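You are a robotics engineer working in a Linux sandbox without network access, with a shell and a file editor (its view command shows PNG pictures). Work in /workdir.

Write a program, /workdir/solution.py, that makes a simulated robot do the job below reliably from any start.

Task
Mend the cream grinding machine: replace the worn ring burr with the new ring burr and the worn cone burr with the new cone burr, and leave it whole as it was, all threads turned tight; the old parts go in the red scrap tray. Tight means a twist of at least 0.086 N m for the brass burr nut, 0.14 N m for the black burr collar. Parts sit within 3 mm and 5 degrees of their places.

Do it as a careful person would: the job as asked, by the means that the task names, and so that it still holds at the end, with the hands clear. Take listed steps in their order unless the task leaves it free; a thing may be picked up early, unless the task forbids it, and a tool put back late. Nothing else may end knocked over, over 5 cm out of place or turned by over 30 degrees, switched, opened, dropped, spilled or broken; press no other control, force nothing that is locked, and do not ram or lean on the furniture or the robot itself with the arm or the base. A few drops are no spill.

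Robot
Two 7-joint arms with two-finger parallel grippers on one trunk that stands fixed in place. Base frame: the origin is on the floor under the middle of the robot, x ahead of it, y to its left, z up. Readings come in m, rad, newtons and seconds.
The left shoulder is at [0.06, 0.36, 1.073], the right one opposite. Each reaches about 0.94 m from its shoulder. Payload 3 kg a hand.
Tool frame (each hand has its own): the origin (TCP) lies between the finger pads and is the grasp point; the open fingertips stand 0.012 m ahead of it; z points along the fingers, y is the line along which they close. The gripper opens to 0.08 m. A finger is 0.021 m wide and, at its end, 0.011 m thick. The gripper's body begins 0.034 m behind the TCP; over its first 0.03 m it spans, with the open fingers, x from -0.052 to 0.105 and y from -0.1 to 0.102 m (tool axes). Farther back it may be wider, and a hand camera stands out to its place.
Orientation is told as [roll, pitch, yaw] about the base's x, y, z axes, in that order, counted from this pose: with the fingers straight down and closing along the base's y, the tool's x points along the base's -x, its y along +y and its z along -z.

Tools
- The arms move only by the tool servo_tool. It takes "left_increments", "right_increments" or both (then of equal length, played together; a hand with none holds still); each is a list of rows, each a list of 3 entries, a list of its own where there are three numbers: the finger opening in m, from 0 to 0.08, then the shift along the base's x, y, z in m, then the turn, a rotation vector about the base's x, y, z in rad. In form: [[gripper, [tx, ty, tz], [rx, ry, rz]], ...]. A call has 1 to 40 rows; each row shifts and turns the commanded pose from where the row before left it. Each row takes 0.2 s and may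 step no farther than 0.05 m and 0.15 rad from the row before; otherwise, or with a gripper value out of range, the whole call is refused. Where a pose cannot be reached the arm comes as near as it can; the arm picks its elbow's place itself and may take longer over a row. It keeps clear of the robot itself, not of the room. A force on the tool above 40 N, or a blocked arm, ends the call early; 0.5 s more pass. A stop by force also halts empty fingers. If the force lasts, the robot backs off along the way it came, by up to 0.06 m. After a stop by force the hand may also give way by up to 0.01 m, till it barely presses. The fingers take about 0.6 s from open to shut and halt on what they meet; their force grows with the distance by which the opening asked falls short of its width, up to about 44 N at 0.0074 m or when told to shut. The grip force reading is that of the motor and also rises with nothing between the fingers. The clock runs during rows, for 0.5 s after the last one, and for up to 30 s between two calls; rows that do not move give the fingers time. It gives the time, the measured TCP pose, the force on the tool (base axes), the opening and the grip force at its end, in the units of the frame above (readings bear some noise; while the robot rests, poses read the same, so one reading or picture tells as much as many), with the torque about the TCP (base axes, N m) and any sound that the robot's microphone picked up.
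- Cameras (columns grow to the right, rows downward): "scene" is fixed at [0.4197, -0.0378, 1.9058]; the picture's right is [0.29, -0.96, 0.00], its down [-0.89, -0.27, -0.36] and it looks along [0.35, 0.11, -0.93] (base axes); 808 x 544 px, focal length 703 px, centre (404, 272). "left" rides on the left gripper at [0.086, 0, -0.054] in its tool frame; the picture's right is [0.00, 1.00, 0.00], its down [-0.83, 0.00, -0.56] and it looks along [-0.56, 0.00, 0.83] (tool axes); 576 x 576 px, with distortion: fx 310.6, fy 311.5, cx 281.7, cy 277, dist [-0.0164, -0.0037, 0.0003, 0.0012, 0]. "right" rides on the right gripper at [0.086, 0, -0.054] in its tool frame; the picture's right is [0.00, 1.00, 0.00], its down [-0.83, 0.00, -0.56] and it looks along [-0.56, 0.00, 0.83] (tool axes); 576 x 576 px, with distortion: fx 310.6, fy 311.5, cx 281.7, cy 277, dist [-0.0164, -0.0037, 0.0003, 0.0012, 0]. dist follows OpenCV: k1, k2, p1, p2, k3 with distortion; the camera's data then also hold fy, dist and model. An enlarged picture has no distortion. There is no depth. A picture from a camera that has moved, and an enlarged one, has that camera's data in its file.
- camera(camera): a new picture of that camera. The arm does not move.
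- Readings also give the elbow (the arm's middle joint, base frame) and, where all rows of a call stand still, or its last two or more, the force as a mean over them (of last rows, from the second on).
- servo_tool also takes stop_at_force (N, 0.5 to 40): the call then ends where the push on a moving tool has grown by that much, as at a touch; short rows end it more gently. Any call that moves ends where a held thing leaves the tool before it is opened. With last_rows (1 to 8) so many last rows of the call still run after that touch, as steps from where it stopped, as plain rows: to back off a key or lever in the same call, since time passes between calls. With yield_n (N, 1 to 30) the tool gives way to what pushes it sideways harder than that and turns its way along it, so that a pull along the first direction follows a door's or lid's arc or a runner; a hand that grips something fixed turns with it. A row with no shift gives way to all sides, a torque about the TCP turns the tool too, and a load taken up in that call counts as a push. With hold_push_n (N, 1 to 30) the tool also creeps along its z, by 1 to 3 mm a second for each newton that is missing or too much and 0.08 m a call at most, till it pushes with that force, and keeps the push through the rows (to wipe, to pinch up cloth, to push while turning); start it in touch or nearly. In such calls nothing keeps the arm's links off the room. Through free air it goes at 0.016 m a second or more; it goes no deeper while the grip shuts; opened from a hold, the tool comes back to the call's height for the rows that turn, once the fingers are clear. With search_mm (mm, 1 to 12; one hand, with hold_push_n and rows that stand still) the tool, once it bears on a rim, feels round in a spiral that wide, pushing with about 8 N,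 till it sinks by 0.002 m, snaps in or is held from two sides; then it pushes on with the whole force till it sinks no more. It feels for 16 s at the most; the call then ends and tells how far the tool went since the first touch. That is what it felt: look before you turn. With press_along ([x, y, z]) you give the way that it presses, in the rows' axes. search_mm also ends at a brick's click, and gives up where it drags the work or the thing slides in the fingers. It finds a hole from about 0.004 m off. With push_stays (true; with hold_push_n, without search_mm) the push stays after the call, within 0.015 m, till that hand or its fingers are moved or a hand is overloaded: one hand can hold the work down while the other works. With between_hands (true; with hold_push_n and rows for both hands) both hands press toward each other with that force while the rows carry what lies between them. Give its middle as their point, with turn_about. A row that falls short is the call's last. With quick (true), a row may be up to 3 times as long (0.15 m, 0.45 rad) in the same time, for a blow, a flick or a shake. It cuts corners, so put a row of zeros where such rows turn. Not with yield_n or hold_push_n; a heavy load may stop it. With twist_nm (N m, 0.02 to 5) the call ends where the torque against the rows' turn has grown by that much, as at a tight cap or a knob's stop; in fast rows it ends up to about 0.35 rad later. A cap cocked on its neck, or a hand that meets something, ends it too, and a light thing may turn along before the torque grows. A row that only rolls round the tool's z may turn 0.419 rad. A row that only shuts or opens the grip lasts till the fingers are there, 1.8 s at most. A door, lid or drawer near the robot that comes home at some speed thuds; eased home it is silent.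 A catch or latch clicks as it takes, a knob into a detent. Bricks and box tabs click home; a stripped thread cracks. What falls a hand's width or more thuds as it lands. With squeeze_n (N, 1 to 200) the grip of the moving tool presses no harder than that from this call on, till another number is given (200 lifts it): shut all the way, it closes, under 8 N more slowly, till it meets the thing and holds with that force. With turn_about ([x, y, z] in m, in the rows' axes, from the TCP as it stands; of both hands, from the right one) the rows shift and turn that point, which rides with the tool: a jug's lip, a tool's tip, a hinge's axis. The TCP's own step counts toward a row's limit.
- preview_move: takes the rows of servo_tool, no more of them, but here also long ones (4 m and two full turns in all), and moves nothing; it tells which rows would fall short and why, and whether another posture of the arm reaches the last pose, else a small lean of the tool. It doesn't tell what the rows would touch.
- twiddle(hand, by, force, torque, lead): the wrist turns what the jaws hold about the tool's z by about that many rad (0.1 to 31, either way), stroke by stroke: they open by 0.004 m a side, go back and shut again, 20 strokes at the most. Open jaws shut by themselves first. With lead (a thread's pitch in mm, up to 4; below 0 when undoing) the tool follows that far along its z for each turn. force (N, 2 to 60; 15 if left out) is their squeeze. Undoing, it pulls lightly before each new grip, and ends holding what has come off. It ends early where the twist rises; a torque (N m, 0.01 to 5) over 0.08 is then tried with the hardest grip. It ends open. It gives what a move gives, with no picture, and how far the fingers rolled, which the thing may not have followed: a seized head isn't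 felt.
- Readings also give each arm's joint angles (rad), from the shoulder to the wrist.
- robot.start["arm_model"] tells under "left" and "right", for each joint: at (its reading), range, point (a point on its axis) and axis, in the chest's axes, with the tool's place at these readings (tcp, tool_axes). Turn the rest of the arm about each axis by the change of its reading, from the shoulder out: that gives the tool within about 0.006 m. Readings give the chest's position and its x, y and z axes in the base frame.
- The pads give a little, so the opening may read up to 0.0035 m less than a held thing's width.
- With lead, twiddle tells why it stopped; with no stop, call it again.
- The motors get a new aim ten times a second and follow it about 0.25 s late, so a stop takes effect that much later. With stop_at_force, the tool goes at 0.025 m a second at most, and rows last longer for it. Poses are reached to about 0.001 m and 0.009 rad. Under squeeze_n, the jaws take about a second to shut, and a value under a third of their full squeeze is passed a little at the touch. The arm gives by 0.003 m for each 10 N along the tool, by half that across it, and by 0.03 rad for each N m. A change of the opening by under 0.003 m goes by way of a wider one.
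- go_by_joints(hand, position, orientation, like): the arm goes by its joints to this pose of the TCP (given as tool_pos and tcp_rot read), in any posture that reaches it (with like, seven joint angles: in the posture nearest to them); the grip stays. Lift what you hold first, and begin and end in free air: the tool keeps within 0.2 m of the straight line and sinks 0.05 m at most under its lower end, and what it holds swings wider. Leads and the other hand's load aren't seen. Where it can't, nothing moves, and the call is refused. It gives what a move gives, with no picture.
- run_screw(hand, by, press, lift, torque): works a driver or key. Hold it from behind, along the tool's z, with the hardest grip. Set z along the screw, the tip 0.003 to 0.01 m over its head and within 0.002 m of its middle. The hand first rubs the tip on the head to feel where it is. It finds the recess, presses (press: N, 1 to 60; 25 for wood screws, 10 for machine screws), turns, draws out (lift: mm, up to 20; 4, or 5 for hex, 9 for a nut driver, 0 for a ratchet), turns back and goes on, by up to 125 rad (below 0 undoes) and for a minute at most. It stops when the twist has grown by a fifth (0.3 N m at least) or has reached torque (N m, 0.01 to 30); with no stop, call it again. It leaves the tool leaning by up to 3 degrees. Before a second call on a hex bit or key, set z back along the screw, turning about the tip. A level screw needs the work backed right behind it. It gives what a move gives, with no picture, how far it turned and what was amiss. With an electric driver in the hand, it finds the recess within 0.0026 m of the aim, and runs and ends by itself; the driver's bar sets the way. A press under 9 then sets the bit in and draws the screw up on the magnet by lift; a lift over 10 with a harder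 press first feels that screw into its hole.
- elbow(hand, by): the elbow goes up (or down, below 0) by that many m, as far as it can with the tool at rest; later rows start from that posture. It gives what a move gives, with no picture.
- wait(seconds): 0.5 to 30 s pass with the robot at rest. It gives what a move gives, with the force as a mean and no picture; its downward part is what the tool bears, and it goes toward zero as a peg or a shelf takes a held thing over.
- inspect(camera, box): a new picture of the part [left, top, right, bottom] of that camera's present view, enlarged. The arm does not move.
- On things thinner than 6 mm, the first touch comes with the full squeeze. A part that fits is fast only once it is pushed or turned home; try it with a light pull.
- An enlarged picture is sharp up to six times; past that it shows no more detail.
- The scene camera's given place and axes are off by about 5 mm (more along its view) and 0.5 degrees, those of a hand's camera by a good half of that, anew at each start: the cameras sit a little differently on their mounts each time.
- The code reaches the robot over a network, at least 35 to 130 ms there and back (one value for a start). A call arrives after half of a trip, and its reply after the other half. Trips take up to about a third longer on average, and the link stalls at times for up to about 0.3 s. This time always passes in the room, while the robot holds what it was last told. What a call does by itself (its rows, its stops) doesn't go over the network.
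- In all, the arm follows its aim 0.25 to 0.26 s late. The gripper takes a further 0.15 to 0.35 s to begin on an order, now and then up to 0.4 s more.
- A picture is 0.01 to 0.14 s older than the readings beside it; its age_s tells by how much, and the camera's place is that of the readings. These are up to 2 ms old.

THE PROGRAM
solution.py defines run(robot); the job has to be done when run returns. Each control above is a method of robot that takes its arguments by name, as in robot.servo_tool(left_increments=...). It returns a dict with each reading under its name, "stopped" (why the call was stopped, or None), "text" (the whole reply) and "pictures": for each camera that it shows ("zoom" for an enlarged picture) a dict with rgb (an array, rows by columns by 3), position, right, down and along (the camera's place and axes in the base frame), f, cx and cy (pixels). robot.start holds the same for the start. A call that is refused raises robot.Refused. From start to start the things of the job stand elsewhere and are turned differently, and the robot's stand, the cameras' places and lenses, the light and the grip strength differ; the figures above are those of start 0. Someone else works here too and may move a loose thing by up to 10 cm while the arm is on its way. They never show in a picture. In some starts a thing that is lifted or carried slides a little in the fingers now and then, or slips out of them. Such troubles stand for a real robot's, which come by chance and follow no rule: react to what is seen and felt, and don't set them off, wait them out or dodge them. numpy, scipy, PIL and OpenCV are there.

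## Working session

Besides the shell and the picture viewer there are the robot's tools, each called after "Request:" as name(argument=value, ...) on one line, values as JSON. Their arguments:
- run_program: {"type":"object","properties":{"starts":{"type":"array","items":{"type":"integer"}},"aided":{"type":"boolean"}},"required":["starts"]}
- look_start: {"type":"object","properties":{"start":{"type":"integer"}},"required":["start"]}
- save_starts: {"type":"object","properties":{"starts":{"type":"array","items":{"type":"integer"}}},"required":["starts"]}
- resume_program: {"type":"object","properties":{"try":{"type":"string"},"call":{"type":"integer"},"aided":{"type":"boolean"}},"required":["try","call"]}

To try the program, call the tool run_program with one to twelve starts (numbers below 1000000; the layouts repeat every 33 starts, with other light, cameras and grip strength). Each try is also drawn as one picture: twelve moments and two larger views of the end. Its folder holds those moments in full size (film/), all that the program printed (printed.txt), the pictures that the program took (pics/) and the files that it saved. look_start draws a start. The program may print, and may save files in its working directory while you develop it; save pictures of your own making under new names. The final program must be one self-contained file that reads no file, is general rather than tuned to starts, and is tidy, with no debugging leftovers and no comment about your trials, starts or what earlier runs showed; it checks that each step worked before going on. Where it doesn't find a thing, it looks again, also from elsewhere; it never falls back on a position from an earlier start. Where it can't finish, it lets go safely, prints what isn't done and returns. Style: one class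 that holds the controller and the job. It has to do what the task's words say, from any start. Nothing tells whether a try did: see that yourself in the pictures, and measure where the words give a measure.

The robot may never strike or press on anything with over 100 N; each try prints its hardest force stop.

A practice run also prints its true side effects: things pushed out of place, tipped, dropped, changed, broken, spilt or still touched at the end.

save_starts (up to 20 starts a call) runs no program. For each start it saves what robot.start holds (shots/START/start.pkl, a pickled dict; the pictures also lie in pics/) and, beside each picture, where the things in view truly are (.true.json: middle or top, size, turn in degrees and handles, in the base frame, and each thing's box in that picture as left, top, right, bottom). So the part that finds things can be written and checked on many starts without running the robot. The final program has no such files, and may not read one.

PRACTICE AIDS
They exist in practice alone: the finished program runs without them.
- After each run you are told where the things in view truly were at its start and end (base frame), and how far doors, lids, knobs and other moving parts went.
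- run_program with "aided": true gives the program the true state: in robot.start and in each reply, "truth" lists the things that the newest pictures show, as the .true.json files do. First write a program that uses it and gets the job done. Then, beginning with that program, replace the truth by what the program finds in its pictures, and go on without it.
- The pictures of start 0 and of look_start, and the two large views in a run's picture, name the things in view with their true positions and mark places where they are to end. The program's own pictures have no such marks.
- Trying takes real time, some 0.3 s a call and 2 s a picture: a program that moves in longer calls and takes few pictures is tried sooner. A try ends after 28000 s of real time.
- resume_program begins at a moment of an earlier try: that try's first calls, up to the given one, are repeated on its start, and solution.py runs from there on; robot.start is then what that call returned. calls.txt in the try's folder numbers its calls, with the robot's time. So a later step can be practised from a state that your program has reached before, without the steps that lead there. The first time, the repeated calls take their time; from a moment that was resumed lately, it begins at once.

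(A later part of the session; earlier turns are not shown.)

View /workdir/v/b.png

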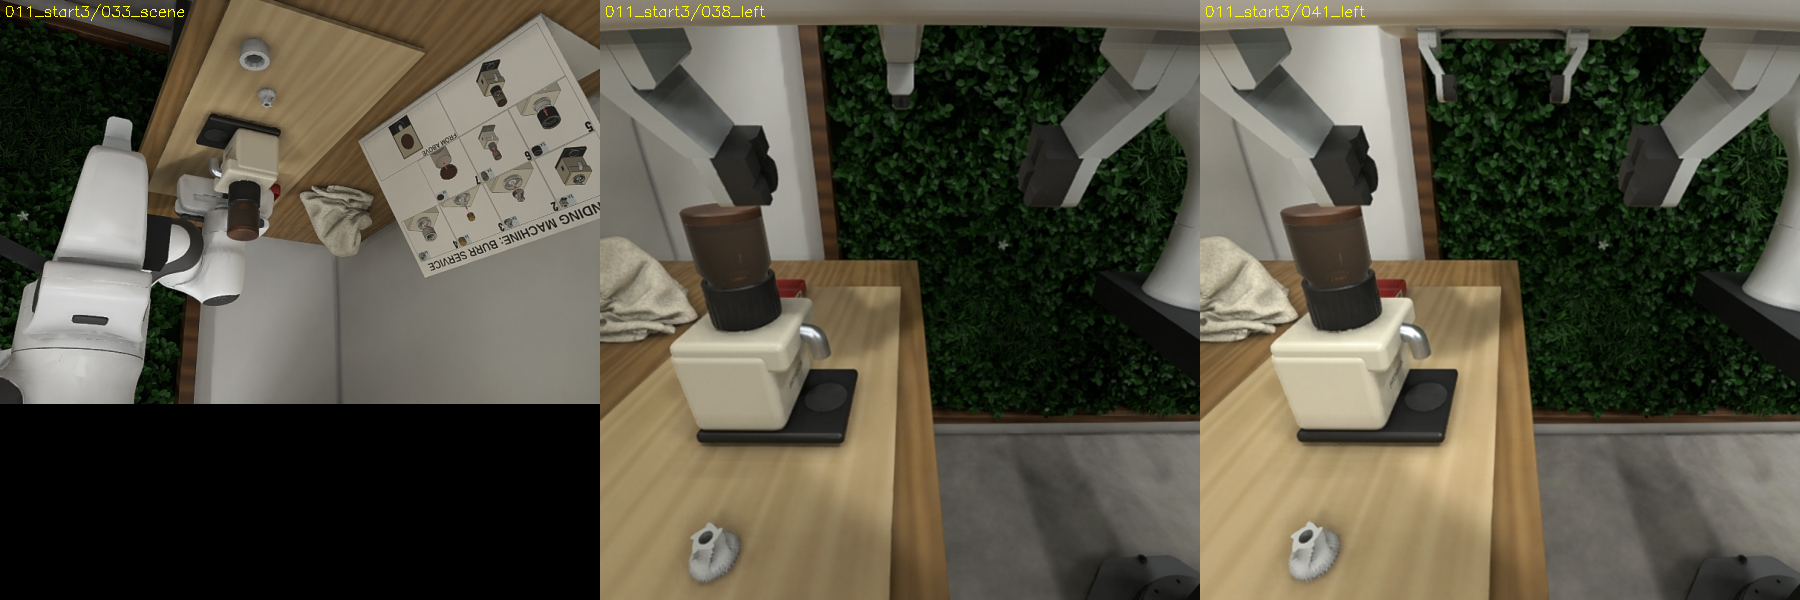

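```bash
mkdir -p /workdir/src; cd /workdir; cat > src/00_head.py <<'EOF'
"""Change the ring burr and the cone burr of the grinding machine.

A tool pose is [x, y, z, roll, pitch, yaw] in the base frame, with the yaw not wrapped.
Every part is round, so its place is the middle of its foot and the direction of its axis.
"""
import itertools

import cv2
import numpy as np
from scipy.optimize import least_squares
from scipy.spatial.transform import Rotation

HANDS = ("left", "right")
UP = np.array([0.0, 0.0, 1.0])
TOOL_DOWN = np.diag([-1.0, 1.0, -1.0])
ROW_TIME = 0.2

# The robot, in m and rad.
ARM_LENGTH, WRIST_BACK, WRIST_SIDE = 0.7194, 0.207, 0.088
YAW_RANGE = {"left": (-3.45, 1.9), "right": (-1.9, 3.45)}  # from the line shoulder - hand
FINGER_TIP = 0.012
CAMERA_AT = np.array([0.086, 0.0, -0.054])
CAMERA_AXES = np.array([[0.0, 1.0, 0.0], [-0.828, 0.0, -0.561], [-0.561, 0.0, 0.828]])

# Parts, in m and N m. grip: height of the TCP over the foot; width: between the pads;
# seat: height of the foot over the machine's foot; clear: the same where it is just free of
# the machine; turns: length of the thread; tight: the twist asked for; twist: the one aimed at.
SHAPES = {
    "hopper": dict(radius=0.029, height=0.070, grip=0.043, width=0.058, seat=0.140, clear=0.157),
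    "collar": dict(radius=0.030, height=0.038, grip=0.024, width=0.060, seat=0.114, clear=0.157,
                   pitch=0.002, turns=2.0, tight=0.14, twist=0.22),
    "ring": dict(radius=0.023, height=0.024, grip=0.0235, width=0.046, seat=0.112, clear=0.157),
    "nut": dict(radius=0.0105, height=0.016, grip=0.0148, width=0.020, seat=0.139, clear=0.150,
                pitch=0.001, turns=6.0, tight=0.086, twist=0.14),
    "cone": dict(radius=0.016, height=0.024, grip=0.026, width=0.020, seat=0.115, clear=0.150),
}
OLD_BUILD = ("worn cone", "nut", "worn ring", "collar", "hopper")
NEW_BUILD = ("new cone", "nut", "new ring", "collar", "hopper")

# Boxes of the machine round its shaft: x from, to (the spout is at -x), half width, height.
MACHINE_BOXES = ((-0.056, 0.052, 0.056, 0.113), (-0.090, 0.053, 0.054, 0.014),
                 (-0.082, -0.05, 0.012, 0.104))
TRAY_HALF, TRAY_HEIGHT, TRAY_FLOOR = (0.05, 0.07), 0.026, 0.004


def rotation(pose):
    return Rotation.from_euler("xyz", np.asarray(pose)[..., 3:])


def tool_axes(pose):
    """Matrices whose columns are the tool's x, y and z in the base frame."""
    return rotation(pose).as_matrix() @ TOOL_DOWN


def raised(pose, height):
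    pose = np.array(pose, float)
    pose[..., 2] += height
    return pose


def flat_turn(angle):
    return np.array([[np.cos(angle), -np.sin(angle)], [np.sin(angle), np.cos(angle)]])


def shape_of(name):
    return SHAPES[name.split()[-1]]


class BurrChange:
    """Drives the robot through the job."""

    def __init__(self, robot):
        self.robot = robot
        self.now = dict(robot.start)
        chest = np.array(self.now["chest position"])
        model = self.now["arm_model"]
        self.shoulder = {h: chest + model[h]["point"][0] for h in HANDS}
        self.aim = {h: self.measured(h) for h in HANDS}
        self.opening = {h: 0.08 for h in HANDS}
        self.held = {h: None for h in HANDS}
        self.rest = {h: np.r_[self.shoulder[h] + [0.42, 0.04 * side, 0.03], 0, 0, 0]
                     for h, side in zip(HANDS, (1, -1))}
        self.machine = None
        self.machine_yaw = 0.0
        self.tray = None
        self.tray_yaw = 0.0
        self.build = list(OLD_BUILD)
        self.loose = {}
        self.scrapped = []

EOF
cat > src/10_motion.py <<'EOF'
    # ------------------------------------------------------------------ moving

    def azimuth(self, hand, place):
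        offset = np.asarray(place)[..., :2] - self.shoulder[hand][:2]
        return np.arctan2(offset[..., 1], offset[..., 0])

    def measured(self, hand):
        """The hand's pose as read, with the yaw unwrapped by the last joint."""
        pose = np.r_[self.now[hand + "_tool_pos"], self.now[hand + "_tcp_rot"]]
        last_joint = self.now[hand + "_joint angles"][6]
        rough = self.azimuth(hand, pose) + (last_joint if hand == "left" else -last_joint)
        pose[5] += 2 * np.pi * np.round((rough - pose[5]) / (2 * np.pi))
        return pose

    def servo(self, hand, poses, **options):
        """Play one row for each pose. Returns why the arm stopped short, or None."""
        for first in range(0, len(poses), 40):
            way = np.array([self.aim[hand], *poses[first:first + 40]])
            shifts = np.diff(np.round(way[:, :3], 4), axis=0)
            turns = (rotation(way[1:]) * rotation(way[:-1]).inv()).as_rotvec()
            rows = [[self.opening[hand], np.round(s, 4).tolist(), np.round(t, 5).tolist()]
                    for s, t in zip(shifts, turns)]
            reply = self.robot.servo_tool(**{hand + "_increments": rows}, **options)
            self.now.update(reply)
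            stop = reply["stopped"] or ("out of reach" if "out of reach" in reply["text"] else None)
            if not stop:
                self.aim[hand] = way[-1]
                continue
            here = self.measured(hand)
            line = way[-1] - way[0]
            if "row's line" in stop and np.any(line[:3]):
                here = way[0] + line * ((here - way[0])[:3] @ line[:3]) / (line[:3] @ line[:3])
            self.aim[hand] = here
            return stop
        return None

    def travel(self, hand, goals, speed=0.2, turn=0.14, settle=1, **options):
        """Go straight from goal to goal, then stand still for some rows."""
        poses, at = [], self.aim[hand]
        for goal in np.atleast_2d(goals):
            change = goal - at
            rows = max(np.linalg.norm(change[:3]) / (speed * ROW_TIME),
                       np.linalg.norm(change[3:]) / turn)
            rows = int(np.ceil(rows - 1e-6))
            poses += [at + change * (k + 1) / rows for k in range(rows)]
            at = goal
        return self.servo(hand, poses + [at] * settle, **options)

    def feel(self, hand, height, force=3.0, speed=0.012):
        """Go up or down by this height. True if the hand met something on the way."""
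        goal = raised(self.aim[hand], height)
        return self.travel(hand, goal, speed, settle=0, stop_at_force=force) is not None

    def home_in(self, hand, goal, tolerance=0.0005):
        """Steer the measured pose onto the goal in spite of the friction in the joints."""
        self.travel(hand, goal, speed=0.08, settle=2)
        for gain in (0.8, 0.6, 0.6, 0.5):
            error = goal - self.measured(hand)
            if np.linalg.norm(error[:2]) < tolerance and np.abs(error[2:5]).max() < 0.008 \
                    and abs(error[2]) < 0.001:
                break
            self.travel(hand, self.aim[hand] + gain * error)

    def set_fingers(self, hand, opening, **options):
        self.opening[hand] = float(np.clip(opening, 0.0, 0.08))
        self.servo(hand, [self.aim[hand]], **options)
        return self.now[hand + "_width"]

    def grip(self, hand, name, squeeze=30):
        """Shut the fingers. True if what they hold is as wide as the part."""
        self.set_fingers(hand, 0.0, squeeze_n=squeeze)
        for _ in range(3):
            if self.now[hand + "_grasp_force"] > 0.6 * min(squeeze, 30):
                break
            self.servo(hand, [self.aim[hand]] * 2)
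        return self.holds(hand, name)

    def holds(self, hand, name):
        return abs(self.now[hand + "_width"] - shape_of(name)["width"]) < 0.004

    def release(self, hand, gap=0.012):
        self.held[hand] = None
        self.set_fingers(hand, self.now[hand + "_width"] + gap)

    def force(self, hand):
        """The mean force on the resting tool."""
        self.servo(hand, [self.aim[hand]] * 3)
        return np.array(self.now[hand + "_mean force"])

    def twist(self, hand, readings=1):
        """The twist with which the work resists clockwise turning."""
        values = [self.now[hand + "_torque"][2]]
        for _ in range(readings - 1):
            self.servo(hand, [self.aim[hand]])
            values.append(self.now[hand + "_torque"][2])
        return float(np.mean(values))

EOF
cat > src/20_plan.py <<'EOF'
    # ------------------------------------------------------------------ room and reach

    def wrist(self, hand, poses):
        """Where the wrist is when it is turned towards the shoulder."""
        along = tool_axes(poses)[..., 2]
        flange = poses[..., :3] - WRIST_BACK * along
        inward = self.shoulder[hand] - flange
        inward -= along * np.sum(inward * along, -1, keepdims=True)
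        return flange + WRIST_SIDE * inward / np.linalg.norm(inward, axis=-1, keepdims=True)

    def reach(self, hand, poses):
        """How much arm length is to spare in each pose."""
        return ARM_LENGTH - np.linalg.norm(self.wrist(hand, poses) - self.shoulder[hand], axis=-1)

    @staticmethod
    def hand_points(opening):
        """Points on the fingers and on the rest of the hand, in the tool frame."""
        def shell(xs, ys, zs):
            grid = np.array(list(itertools.product(xs, ys, zs)))
            rim = np.isin(grid[:, 0], (xs[0], xs[-1])) | np.isin(grid[:, 1], (ys[0], ys[-1]))
            return grid[rim | (grid[:, 2] == zs[-1])]
        fingers = [(x, side * (opening / 2 + thick * part), z)
                   for z, thick in ((FINGER_TIP, 0.011), (-0.008, 0.017), (-0.022, 0.027))
                   for x in (-0.0105, 0.0, 0.0105) for side in (-1, 1) for part in (0, 1)]
        across = np.linspace(-0.102, 0.102, 11)
        body = [shell(np.linspace(-0.052, 0.04, 5), across, [-0.06, -0.034]),
                shell([-0.056, 0.0, 0.056], across[::2], [-0.15, -0.12, -0.09]),
                shell([0.06, 0.083, 0.106], [-0.025, 0.0, 0.025], [-0.1, -0.07, -0.034])]
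        return np.array(fingers), np.vstack(body)

    def obstacles(self, without=()):
        """Upright rounded boxes: middle, half sizes, yaw, rounding and top."""
        x, y, z = self.machine
        turn = flat_turn(self.machine_yaw)
        found = [((x, y) + turn @ ((a + b) / 2, 0), ((b - a) / 2, half), self.machine_yaw, 0, z + top)
                 for a, b, half, top in MACHINE_BOXES]
        found += [((x, y), (0, 0), 0, 0.028, z + 0.122), ((x, y), (0, 0), 0, 0.004, z + 0.149)]
        for name in self.build:
            if name not in without:
                shape = shape_of(name)
                found.append(((x, y), (0, 0), 0, shape["radius"], z + shape["seat"] + shape["height"]))
        for name, (foot, axis) in self.loose.items():
            if name not in without:
                shape = shape_of(name)
                for end in (foot, foot + axis * shape["height"]):
                    top = end[2] + shape["radius"] * np.hypot(*axis[:2])
                    found.append((end[:2], (0, 0), 0, shape["radius"], top))
        if self.tray is not None:
            for k, side in itertools.product((0, 1), (-1, 1)):
                half, offset = np.array(TRAY_HALF), np.zeros(2)
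                offset[k], half[k] = side * (half[k] - 0.003), 0.003
                found.append((self.tray[:2] + flat_turn(self.tray_yaw) @ offset, half,
                              self.tray_yaw, 0, self.tray[2] + TRAY_HEIGHT))
        found.append(((x + 0.72, y), (0.5, 2.0), 0, 0, z + 0.26))  # what stands behind the board
        return found

    @staticmethod
    def distance(points, obstacles):
        """Signed distance from each point to the nearest obstacle."""
        nearest = np.full(points.shape[:-1], np.inf)
        for middle, half, yaw, rounding, top in obstacles:
            outside = np.abs((points[..., :2] - middle) @ flat_turn(yaw)) - half
            flat = np.hypot(*np.moveaxis(np.maximum(outside, 0), -1, 0)) - rounding \
                + np.minimum(outside.max(-1), 0)
            above = points[..., 2] - top
            nearest = np.minimum(nearest, np.hypot(np.maximum(flat, 0), np.maximum(above, 0))
                                 + np.minimum(np.maximum(flat, above), 0))
        return nearest

    def room(self, hand, poses, opening, target=None, load=None):
        """The least gap between the arm (with its load) and the things round it, for each pose.

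        The fingers may touch the target."""
        poses = np.atleast_2d(poses)
        axes = np.swapaxes(tool_axes(poses), 1, 2)
        fingers, body = (poses[:, None, :3] + points @ axes for points in self.hand_points(opening))
        others = self.obstacles(without=(target, load))
        gaps = [self.distance(fingers, others).min(1), self.distance(body, others).min(1),
                body[..., 2].min(1) - self.machine[2]]
        wrist = self.wrist(hand, poses)[:, None]
        elbow = self.shoulder[hand] + (wrist - self.shoulder[hand]) * 0.4 + 0.04 * UP
        forearm = wrist + (elbow - wrist) * np.linspace(0, 0.6, 5)[:, None]
        gaps.append(self.distance(forearm, others).min(1) - 0.075)
        if load:
            shape = shape_of(load)
            angles = np.linspace(0, 2 * np.pi, 12, endpoint=False)
            rim = np.c_[np.cos(angles), np.sin(angles), 0 * angles] * shape["radius"]
            rim = np.vstack([rim, [0, 0, 0]]) - shape["grip"] * UP
            gaps.append(self.distance(poses[:, None, :3] + rim, others).min(1))
        return np.min(gaps, 0)

    def turns_of(self, hand, place, count=23):
        return self.azimuth(hand, place) + np.linspace(*YAW_RANGE[hand], count)

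    def best_pose(self, hand, place, opening, pitches=(0.0,), target=None, load=None):
        """The handiest way to have the TCP at this place: (merit, pose), or None."""
        poses = np.array([[*place, 0.0, pitch, yaw]
                          for pitch in pitches for yaw in self.turns_of(hand, place)])
        poses[:, 2] += 0.007 * np.abs(np.sin(poses[:, 4]))
        spare = np.minimum(self.reach(hand, poses), self.reach(hand, raised(poses, 0.06)))
        poses, spare = poses[spare > 0.004], spare[spare > 0.004]
        if not len(poses):
            return None
        room = self.room(hand, poses, opening, target, load)
        merit = np.minimum(room, 0.018) + 0.3 * np.minimum(spare, 0.015) \
            - 0.03 * np.abs(poses[:, 4]) - 0.004 * (poses[:, 4] != 0) \
            - 0.0006 * np.abs(poses[:, 5] - self.azimuth(hand, place))
        merit[room < 0.004] = -np.inf
        best = np.argmax(merit)
        return (merit[best], poses[best]) if np.isfinite(merit[best]) else None

    def serves_machine(self, hand):
        """How much arm length the hand has to spare when it works straight over the shaft."""
        poses = np.array([[*(self.machine + height * UP), 0, 0, 0] for height in (0.13, 0.225)])
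        return self.reach(hand, poses).min() - 0.004

    def within_reach(self, hand, pose):
        """The pose, drawn towards the shoulder as far as needed."""
        pose = np.array(pose)
        inward = self.shoulder[hand][:2] - pose[:2]
        while self.reach(hand, pose) < 0.003:
            pose[:2] += 0.002 * inward / np.linalg.norm(inward)
        return pose

    def go(self, hand, goal, target=None):
        """Rise as high as needed, cross over and sink to the goal. False if that was cut short."""
        other = HANDS[hand == "left"]
        if np.linalg.norm(self.aim[other][:3] - self.rest[other][:3]) > 0.02 \
                and goal is not self.rest[hand]:
            self.go(other, self.rest[other])
        start, load = self.aim[hand], self.held[hand]
        share = np.linspace(0, 1, 25)[:, None]
        opening = max(self.opening[hand], self.now[hand + "_width"])
        for level in np.arange(min(start[2], goal[2]), self.machine[2] + 0.36, 0.01):
            ends = np.array([start, goal])
            ends[:, 2] = np.maximum(ends[:, 2], level)
            ends = np.array([self.within_reach(hand, end) for end in ends])
            way = ends[0] + share * (ends[1] - ends[0])
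            room = self.room(hand, way, opening, target, load)
            at_ends = self.room(hand, np.array([start, goal]), opening, target, load)
            progress = share[:, 0] * np.linalg.norm((ends[1] - ends[0]) * [1, 1, 0, 0.1, 0.1, 0.1])
            needed = np.minimum(at_ends[0] + 0.3 * progress, at_ends[1] + 0.3 * progress[::-1])
            if np.all(room >= np.minimum(needed - 0.001, 0.018)):
                break
        stop = self.travel(hand, [*ends, goal], speed=0.15 if load else 0.22, settle=2)
        return stop is None and (load is None or self.holds(hand, load))

    def free_spot(self, hand, name, takers, pitch=0.0):
        """The pose in which to set a part down so that one of the takers can fetch it upright."""
        shape = shape_of(name)
        opening = shape["width"] + 0.02
        spots = self.bare_board(shape["radius"] + 0.012)
        gap = self.distance(raised(spots, 0.005), self.obstacles(without=(name,))[:-1])
        merit = np.minimum(gap - shape["radius"], 0.075) \
            - 0.1 * np.linalg.norm(spots - self.machine, axis=1)
        for other, (foot, _) in self.loose.items():
            if other != name and (other not in self.scrapped or name == "hopper"):
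                wanted = 0.17 if "hopper" in (name, other) else 0.1
                merit -= 0.5 * np.maximum(wanted - np.linalg.norm(spots - foot, axis=1), 0)
        tcp = np.c_[raised(spots, shape["grip"]), np.zeros((len(spots), 3))]
        merit[np.max([self.reach(h, tcp) for h in takers], 0) < 0.012] = -np.inf
        merit[self.reach(hand, tcp) < (0.012 if pitch == 0 else -0.03)] = -np.inf
        options = []
        for k in np.argsort(-merit)[:150]:
            if len(options) == 12 or not np.isfinite(merit[k]):
                break
            here = self.best_pose(hand, tcp[k, :3], opening, (pitch,), target=name)
            later = [self.best_pose(h, tcp[k, :3], opening, target=name) for h in takers]
            if here and any(later):
                options.append((merit[k] + 2 * here[0] + 2 * max(o[0] for o in later if o), here[1]))
        return max(options, key=lambda option: option[0])[1] if options else None

EOF
cat > src/40_job.py <<'EOF'
    # ------------------------------------------------------------------ threads

    def roll(self, hand, angle, pitch, rate=0.35, **options):
        """Turn about the shaft (anticlockwise above 0) and follow the thread."""
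        goal = self.aim[hand] + [0, 0, pitch * angle / (2 * np.pi), 0, 0, angle]
        return self.travel(hand, goal, turn=rate, **options)

    def regrip(self, hand, name, yaw, squeeze=30):
        """Let go of a threaded part, turn the hand back and grip again."""
        self.release(hand)
        self.roll(hand, yaw - self.aim[hand][5], 0.0, rate=0.41)
        return self.grip(hand, name, squeeze)

    def comes_free(self, hand):
        """Pull lightly. True if the part follows; otherwise the hand is back where it was."""
        before = self.aim[hand]
        if not self.feel(hand, 0.006, force=5.0, speed=0.008) and self.force(hand)[2] > -4.0:
            return True
        self.travel(hand, before, speed=0.02)
        return False

    def unscrew(self, hand, name):
        """Undo the gripped part. True once it is off its thread and still held."""
        shape = shape_of(name)
        low, high = self.turns_of(hand, self.machine, 2)
        self.roll(hand, 0.7, shape["pitch"], rate=0.1, settle=0)
        for _ in range(int(2 * shape["turns"]) + 3):
            self.roll(hand, high - self.aim[hand][5], shape["pitch"])
            if not self.holds(hand, name):
                return False
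            if self.comes_free(hand):
                return True
            if not self.regrip(hand, name, low):
                return False
        return False

    def screw_down(self, hand, name):
        """Run the gripped part, which rests on its thread, down and tighten it."""
        shape = shape_of(name)
        low, high = self.turns_of(hand, self.machine, 2)
        self.travel(hand, raised(self.aim[hand], -0.001), speed=0.005)
        for stroke in range(int(2 * shape["turns"]) + 3):
            stop = self.roll(hand, low - self.aim[hand][5], shape["pitch"], rate=0.3,
                             twist_nm=0.5 * shape["twist"])
            if stroke == 0 and self.comes_free(hand):
                return False
            if not self.regrip(hand, name, high, 200 if stop else 30):
                return False
            if stop and self.tighten(hand, name):
                return True
        return False

    def tighten(self, hand, name):
        """Turn on slowly till the twist is there. True if it was measured to be enough."""
        shape = shape_of(name)
        self.roll(hand, -1.0, shape["pitch"], rate=0.04, twist_nm=shape["twist"])
        best = self.twist(hand, 4)
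        for _ in range(12):
            if best > 0.85 * shape["twist"]:
                break
            self.roll(hand, -0.04, shape["pitch"])
            if self.twist(hand) > shape["tight"]:
                best = max(best, self.twist(hand, 4))
        print(f"{name}: twist {best:.3f} N m")
        return best > 1.1 * shape["tight"]

    # ------------------------------------------------------------------ handling the parts

    def lift_off(self, hand, name):
        """Take the topmost part off the machine. True if it hangs in the hand above it."""
        shape = shape_of(name)
        yaw = self.turns_of(hand, self.machine, 2)[0] if "pitch" in shape \
            else self.azimuth(hand, self.machine)
        foot = self.look_at_machine(hand)
        pose = np.r_[foot + shape["grip"] * UP, 0, 0, yaw]
        self.set_fingers(hand, shape["width"] + 0.02)
        above = shape["height"] - shape["grip"] + FINGER_TIP + 0.01
        self.go(hand, raised(pose, max(above, 0.035)))
        self.home_in(hand, raised(pose, above), 0.001)
        if self.feel(hand, 0.002 - above, force=5.0, speed=0.025):
            self.feel(hand, above)
            return False
        self.home_in(hand, pose)
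        gripped = self.grip(hand, name, 200 if "pitch" in shape else 30)
        if gripped and "pitch" in shape:
            gripped = self.unscrew(hand, name)
        top = self.machine[2] + shape["clear"] + shape["grip"] + 0.012
        if not gripped or self.feel(hand, top - self.aim[hand][2], force=12.0, speed=0.025):
            self.release(hand)
            self.feel(hand, top - self.aim[hand][2], force=12.0, speed=0.025)
            return False
        self.held[hand] = name
        self.build.remove(name)
        return self.holds(hand, name)

    def pick_pose(self, hand, name):
        foot, _ = self.loose[name]
        shape = shape_of(name)
        place = foot + shape["grip"] * UP
        for pitches in ((0.0,), (0.0, -0.1, 0.1, -0.2, 0.2, -0.3, 0.3, 0.4, 0.5)):
            option = self.best_pose(hand, place, shape["width"] + 0.02, pitches, target=name)
            if option and option[0] > 0.009:
                break
        return option

    def pick(self, hand, name):
        """Pick a loose part up. True if it hangs in the hand."""
        shape = shape_of(name)
        self.set_fingers(hand, max(shape["width"] + 0.02, 0.05))
        for _ in range(3):
            option = self.pick_pose(hand, name)
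            if option is None:
                return False
            self.go(hand, raised(option[1], 0.06))
            before = self.loose[name][0]
            if not self.look_at(hand, name):
                return False
            if np.linalg.norm(self.loose[name][0] - before) < 0.008:
                break
        else:
            return False
        pose = option[1] + np.r_[self.loose[name][0] - before, 0, 0, 0]
        above = shape["height"] - shape["grip"] + FINGER_TIP + 0.012
        self.opening[hand] = min(shape["width"] + 0.02, 0.08)
        self.home_in(hand, raised(pose, above), 0.001)
        blocked = self.feel(hand, 0.002 - above, force=4.0, speed=0.025)
        if not blocked:
            self.home_in(hand, pose, 0.0008)
        if blocked or not self.grip(hand, name):
            self.release(hand)
            self.travel(hand, raised(pose, 0.06), speed=0.1)
            return False
        self.held[hand] = name
        del self.loose[name]
        self.travel(hand, raised(self.aim[hand], 0.03), speed=0.06)
        return self.holds(hand, name)

    def set_down(self, hand, name, pose):
        """Lower the held part at this pose till it stands, and let go."""
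        shape = shape_of(name)
        if not self.go(hand, raised(pose, 0.03)):
            return False
        touched = self.feel(hand, -0.05, speed=0.015)
        if not self.holds(hand, name):
            return False
        here = self.measured(hand)
        self.release(hand)
        self.loose[name] = (np.r_[here[:2], pose[2] - shape["grip"]], UP)
        self.travel(hand, raised(self.aim[hand], 0.06), speed=0.1, settle=2)
        return touched

    def tray_pose(self, hand, name):
        """The pose in which to set a worn part into the tray, or None if out of reach."""
        shape = shape_of(name)
        options = []
        for x, y in itertools.product((-0.016, -0.008, 0.0), (-0.03, -0.02, 0.0, 0.02, 0.035)):
            foot = self.tray + np.r_[flat_turn(self.tray_yaw) @ (x, y), TRAY_FLOOR]
            option = self.best_pose(hand, foot + shape["grip"] * UP, shape["width"] + 0.014,
                                    (0.0, -0.1, 0.1, -0.2, 0.2), load=name)
            if option:
                options.append((option[0] + 0.1 * abs(y), option[1]))
        return max(options, key=lambda option: option[0])[1] if options else None

    def fit(self, hand, name):
        """Put the held part on the machine. True if it went home (and is tight)."""
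        shape = shape_of(name)
        threaded = "pitch" in shape
        yaw = self.azimuth(hand, self.machine)
        pose = np.r_[self.machine + (shape["clear"] + shape["grip"]) * UP, 0, 0, yaw]
        if not self.go(hand, raised(pose, 0.018)):
            return False
        self.look_in_hand(hand, name)
        if threaded:
            pose[5] = self.turns_of(hand, self.machine, 2)[1]
            self.roll(hand, pose[5] - self.aim[hand][5], 0.0, rate=0.25)
        start = shape["seat"] + (shape["pitch"] * shape["turns"] if threaded else 0.0)
        self.home_in(hand, raised(pose, 0.002), 0.0004)
        self.feel(hand, start - shape["clear"] - 0.007, force=4.0)
        if not self.holds(hand, name):
            return False
        short = self.measured(hand)[2] - shape["grip"] - self.machine[2] - start
        print(f"{name}: stopped {1000 * short:.1f} mm short")
        if short > 0.003 or (threaded and not self.screw_down(hand, name)):
            self.feel(hand, pose[2] + 0.015 - self.aim[hand][2], force=15.0, speed=0.025)
            return False
        self.release(hand)
        self.build.append(name)
        self.travel(hand, raised(self.aim[hand], 0.055), speed=0.08)
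        return True

    def fitters(self):
        return [hand for hand in HANDS if self.serves_machine(hand) > 0]

    def bring(self, name, goal):
        """Get a part to the "bench", the "tray" or the "machine", whatever happens on the way."""
        for _ in range(10):
            where = "machine" if name in self.build else "tray" if name in self.scrapped else "bench"
            if where == goal:
                return
            takers = ["right"] if goal == "tray" else self.fitters()
            if where == "machine":
                hand = self.fitters()[-1]
                got = self.lift_off(hand, name)
            else:
                options = {h: self.pick_pose(h, name) for h in HANDS}
                options = {h: o[0] + 0.01 * (h in takers and o[1][4] == 0) for h, o in options.items() if o}
                if not options:
                    raise RuntimeError(f"neither hand can get at the {name}")
                hand = max(options, key=options.get)
                got = self.pick(hand, name)
            if got:
                pitch = round(self.aim[hand][4], 1)
                pose = self.tray_pose(hand, name) if goal == "tray" and hand in takers else None
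                if goal == "machine" and hand in takers and pitch == 0:
                    self.fit(hand, name)
                if self.held[hand] and self.holds(hand, name):
                    pose = self.free_spot(hand, name, takers, pitch) if pose is None else pose
                    if pose is None:
                        raise RuntimeError(f"there is no room to set the {name} down")
                    self.set_down(hand, name, pose)
            if self.held[hand] and not self.holds(hand, name):
                print(f"the {name} slipped out of the {hand} hand")
                self.held[hand] = None
            self.find(hand, name)
        raise RuntimeError(f"the {name} did not get to the {goal}")

    def run(self):
        try:
            self.survey()
            for name in reversed(OLD_BUILD):
                self.bring(name, "tray" if name.startswith("worn") else "bench")
            for name in NEW_BUILD:
                self.bring(name, "machine")
            print("done")
        except RuntimeError as trouble:
            print("not finished:", trouble)
        for hand in HANDS:
            self.go(hand, self.rest[hand])


EOF
cat > src/30_truth.py <<'EOF'
    # ------------------------------------------------------------------ seeing (aided stand-in)
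    TRUE = {"hopper": "bean hopper", "collar": "black burr collar", "nut": "brass burr nut", "worn ring": "worn ring burr",
            "worn cone": "worn cone burr", "new ring": "new ring burr", "new cone": "new cone burr"}

    def true_foot(self, name):
        t = self.truth.get(self.TRUE[name])
        return None if t is None else np.r_[t["centre"][:2], t["foot_top_z"][0]]

    def eye(self, hand, pose):
        axes = tool_axes(pose)
        return pose[:3] + axes @ CAMERA_AT, CAMERA_AXES @ axes.T

    def close_up(self, hand, middle, radius, tag=""):
        at, axes = self.eye(hand, self.measured(hand))
        v = axes @ (middle - at)
        u, w, k = 281.7 + 310.6 * v[0] / v[2], 277 + 310.6 * v[1] / v[2], max(310.6 * radius / v[2], 48)
        k = min(k, 280)
        u, w = np.clip([u, w], k, 576 - k)
        self.tag = tag
        return self.robot.inspect(camera=hand, box=[int(u - k), int(w - k), int(u + k), int(w + k)])["pictures"]["zoom"]

    def wide(self, hand, tag=""):
        self.tag = tag
        return self.robot.camera(camera=hand)["pictures"][hand]

    def view_pose(self, hand, point, distance, pitch, yaw, aside=0.0):
        pose = np.array([0, 0, 0, 0, pitch, yaw], float)
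        at, axes = self.eye(hand, pose)
        pose[:3] = point - at - distance * (np.cos(aside) * axes[2] + np.sin(aside) * axes[0])
        return pose

    def calibration_views(self, hand, point, count=6):
        """Poses from which a look at the point tells most about the camera's mount."""
        poses = np.array([self.view_pose(hand, point, *view) for view in itertools.product(
            (0.17, 0.25), (-0.3, 0.0, 0.4), self.azimuth(hand, point) + np.linspace(-1.8, 1.8, 7), (-0.3, 0.0, 0.3))])
        poses = poses[self.reach(hand, poses) > 0.01]
        poses = poses[self.room(hand, poses, 0.08) > 0.025]
        gains = []
        for pose in poses:
            at, axes = self.eye(hand, pose)
            seen = axes @ (point - at)
            slope = np.hstack([axes, np.eye(3), np.cross(np.eye(3), seen) * 2.0])
            weight = np.diag([1.0, 1.0, 0.15]) / seen[2]
            gains.append((weight @ slope).T @ (weight @ slope))
        known, chosen = np.eye(9) * 0.02, []
        for _ in range(count):
            k = int(np.argmin([np.trace(np.linalg.inv(known + gain)) for gain in gains]))
            known = known + gains[k]
            chosen.append(poses[k])
            gains[k] = 0 * gains[k]
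        return sorted(chosen, key=lambda pose: pose[5])

    def survey(self):
        self.machine = self.true_foot("collar") - 0.114 * UP
        self.tray = np.array(self.truth["scrap"]["top"]) - TRAY_FLOOR * UP
        for hand, side in zip(HANDS, (1, -1)):
            pose = self.view_pose(hand, self.machine + [0.02, 0.17 * side, 0], 0.4, 0.3, 0.0)
            self.go(hand, self.within_reach(hand, pose))
            self.wide(hand, "survey")
            for pose in self.calibration_views(hand, self.machine + 0.18 * UP):
                self.go(hand, pose)
                self.close_up(hand, self.machine + 0.17 * UP, 0.065, "calib")
        for name in ("new ring", "new cone"):
            self.loose[name] = (self.true_foot(name), UP)

    def bare_board(self, margin):
        xs = np.arange(-0.135 + margin + 0.01, 0.175 - margin, 0.015)
        ys = np.arange(-0.34 + margin, 0.34 - margin, 0.015)
        spots = self.machine + np.array([(x, y, 0) for x in xs for y in ys])
        return spots[np.any(np.abs(spots - self.tray)[:, :2] > np.array(TRAY_HALF) + margin, axis=1)]

    def look_at_machine(self, hand):
        name = self.build[-1] if self.build else None
        top = shape_of(name)["seat"] + shape_of(name)["height"] if name else 0.148
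        pose = np.r_[self.machine + (max(top, 0.15) + 0.04) * UP, 0, 0, self.azimuth(hand, self.machine)]
        self.set_fingers(hand, 0.08)
        self.go(hand, self.within_reach(hand, pose))
        self.close_up(hand, self.machine + (0.165 if name == "hopper" else 0.132) * UP, 0.065 if name == "hopper" else 0.045, "machine " + str(name))
        return self.machine + shape_of(name)["seat"] * UP if name else None

    def look_at(self, hand, name):
        shape = shape_of(name)
        foot, axis = self.loose[name]
        self.truth.pop(self.TRUE[name], None)
        self.close_up(hand, foot + axis * shape["height"] / 2, np.hypot(shape["radius"], shape["height"] / 2) + 0.012, "loose " + name)
        if self.true_foot(name) is None:
            return False
        self.loose[name] = (self.true_foot(name), UP)
        if self.truth[self.TRUE[name]]["tilt"] > 20:
            raise RuntimeError("toppled " + name)
        return True

    def look_in_hand(self, hand, name):
        shape = shape_of(name)
        self.close_up(hand, self.measured(hand)[:3] - (shape["grip"] - shape["height"] / 2) * UP, np.hypot(shape["radius"], shape["height"] / 2) + 0.012, "held " + name)
        self.close_up(hand, self.machine + 0.13 * UP, 0.045, "under " + name)

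    def find(self, hand, name):
        if name in self.build:
            self.look_at_machine(hand)
            return
        if name not in self.loose or not self.look_at(hand, name):
            self.truth.pop(self.TRUE[name], None)
            self.set_fingers(hand, 0.08)
            for h, side in zip(HANDS, (1, -1)):
                pose = self.view_pose(h, self.machine + [0.02, 0.12 * side, 0], 0.4, 0.3, 0.0)
                self.go(h, self.within_reach(h, pose))
                self.wide(h, "search " + name)
                if self.true_foot(name) is not None:
                    break
            else:
                raise RuntimeError("lost " + name)
            print("FOUND", self.truth[self.TRUE[name]])
            foot = self.true_foot(name)
            if np.linalg.norm(foot - self.machine - shape_of(name)["seat"] * UP) < 0.008:
                self.build.append(name)
                return
            self.loose[name] = (foot, UP)
        if np.all(np.abs(self.loose[name][0] - self.tray)[:2] < TRAY_HALF):
            self.scrapped.append(name)

EOF
cat > src/90_dev.py <<'EOF'
import json, sys, traceback


class Spy:
    """Development only: logs every call and keeps the truth."""
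    def __init__(self, robot):
        self.r, self.start, self.Refused, self.job, self.n, self.pics = robot, robot.start, robot.Refused, None, 0, 0
        self.truth = {t["name"]: t for t in robot.start.get("truth") or []}
        self.index = []

    def __getattr__(self, method):
        def call(**k):
            r = getattr(self.r, method)(**k)
            self.n += 1
            job = self.job
            for t in r.get("truth") or []:
                if r.get("pictures"):
                    self.truth[t["name"]] = t
            names = [f.name for f in traceback.extract_stack()[:-1] if f.name not in ("run", "<module>", "servo", "travel")]
            where = ">".join(names[names.index("bring") + 1:] if "bring" in names else names[-3:])
            if r.get("pictures"):
                for cam, p in r["pictures"].items():
                    h = k.get("camera")
                    tag = getattr(job, "tag", where)
                    meta = {a: (b.tolist() if hasattr(b, "tolist") else b) for a, b in p.items() if a != "rgb"}
                    rec = dict(k=self.pics, call=self.n, tag=tag, where=where, hand=h, kind=cam, meta=meta, truth=r.get("truth"),
                               pose=job.measured(h).tolist() if h != "scene" else None, width=job.now.get(str(h) + "_width"),
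                               build=list(job.build), held=dict(job.held))
                    self.index.append(rec)
                    with open("index.jsonl", "a") as f:
                        f.write(json.dumps(rec) + "\n")
                    self.pics += 1
                    short = [(t["name"], t["centre"], t.get("foot_top_z", [0])[0], t.get("tilt"), t.get("yaw")) for t in r.get("truth") or [] if "centre" in t and any(w in t["name"] and "service" not in t["name"] for w in tag.split()[-1:])]
                    print(f"  #{self.n} PIC {self.pics - 1} {h} {tag} {short}")
            elif method == "servo_tool":
                h = "left" if "left_increments" in k else "right"
                rows = k[h + "_increments"]
                goal = job.aim[h][:3] + np.sum([x[1] for x in rows], 0)
                opts = {a: b for a, b in k.items() if "increments" not in a}
                extra = [l for l in r["text"].split("\n") if not l.startswith(("time", "left_", "right_", "chest", "left joints", "right joints", "stops so far"))]
                err = np.round((np.array(r[h + "_tool_pos"]) - goal) * 1000, 1).tolist()
                print(f"  #{self.n} {r['time']} {where} {h[0]} n{len(rows)} p{r[h + '_tool_pos']} e{err} r{r[h + '_tcp_rot']} F{r.get(h + '_mean force') or r[h + '_ft_force']} T{r[h + '_torque'][2]} w{r[h + '_width']} g{r[h + '_grasp_force']} {opts or ''} {' | '.join(e[:110] for e in extra)}")
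            return r
        return call


def run(robot):
    spy = Spy(robot)
    job = BurrChange(spy)
    spy.job, job.truth = job, spy.truth
    job.run()
EOF
cat src/00_head.py src/10_motion.py src/20_plan.py src/30_truth.py src/40_job.py src/90_dev.py > solution.py; python3 -c "import solution"
cat > plantest.py <<'EOF'
import pickle, json, time, numpy as np, solution as S
np.set_printoptions(precision=3,suppress=True,linewidth=200)
class R: Refused=Exception
for i in range(33):
    r=R(); r.start=pickle.load(open(f'shots/{i}/start.pkl','rb'))
    T={}
    for c in ['scene','left','right']:
        for t in json.load(open(f'shots/{i}/pics/000_{c}.true.json'))['things']: T[t['name']]=t
    j=S.BurrChange(r); j.truth=T
    j.machine=j.true_foot('collar')-0.114*S.UP; j.tray=np.array(T['scrap']['top'])-0.004*S.UP
    for n in('new ring','new cone'): j.loose[n]=(j.true_foot(n),S.UP)
    t0=time.time(); out=[]
    f=j.fitters(); h=f[-1]
    for n in reversed(S.OLD_BUILD):
        j.build.remove(n)
        if n.startswith('worn'):
            if h!='right':
                p=j.free_spot(h,n,['right']); out.append(('stage',(p-np.r_[j.machine,0,0,0])[[0,1,5]].round(2).tolist()))
            p=j.tray_pose('right',n); j.scrapped.append(n)
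        else: p=j.free_spot(h,n,f)
        if p is None: out.append((n,None)); continue
        j.loose[n]=(p[:3]-S.shape_of(n)['grip']*S.UP,S.UP); out.append((n,(p-np.r_[j.machine,0,0,0])[[0,1,4,5]].round(2).tolist()))
    o2=[]
    for n in S.NEW_BUILD:
        o={hh[0]:j.pick_pose(hh,n) for hh in S.HANDS}
        o2.append((n,{k:(round(float(v[0]),3),float(v[1][4])) for k,v in o.items() if v}))
        j.loose.pop(n); j.build.append(n)
    print(i,j.machine[:2],f,f'{time.time()-t0:.1f}s',out if i<4 or any(o[1] is None for o in out) else '','\n     ',o2)
EOF
python3 plantest.py 2>&1 | cut -c1-330
```

```text
Traceback (most recent call last):
  File "/workdir/plantest.py", line 18, in <module>
    p=j.free_spot(h,n,['right']); out.append(('stage',(p-np.r_[j.machine,0,0,0])[[0,1,5]].round(2).tolist()))
                                                       ~^~~~~~~~~~~~~~~~~~~~~~~
TypeError: unsupported operand type(s) for -: 'NoneType' and 'float'
```

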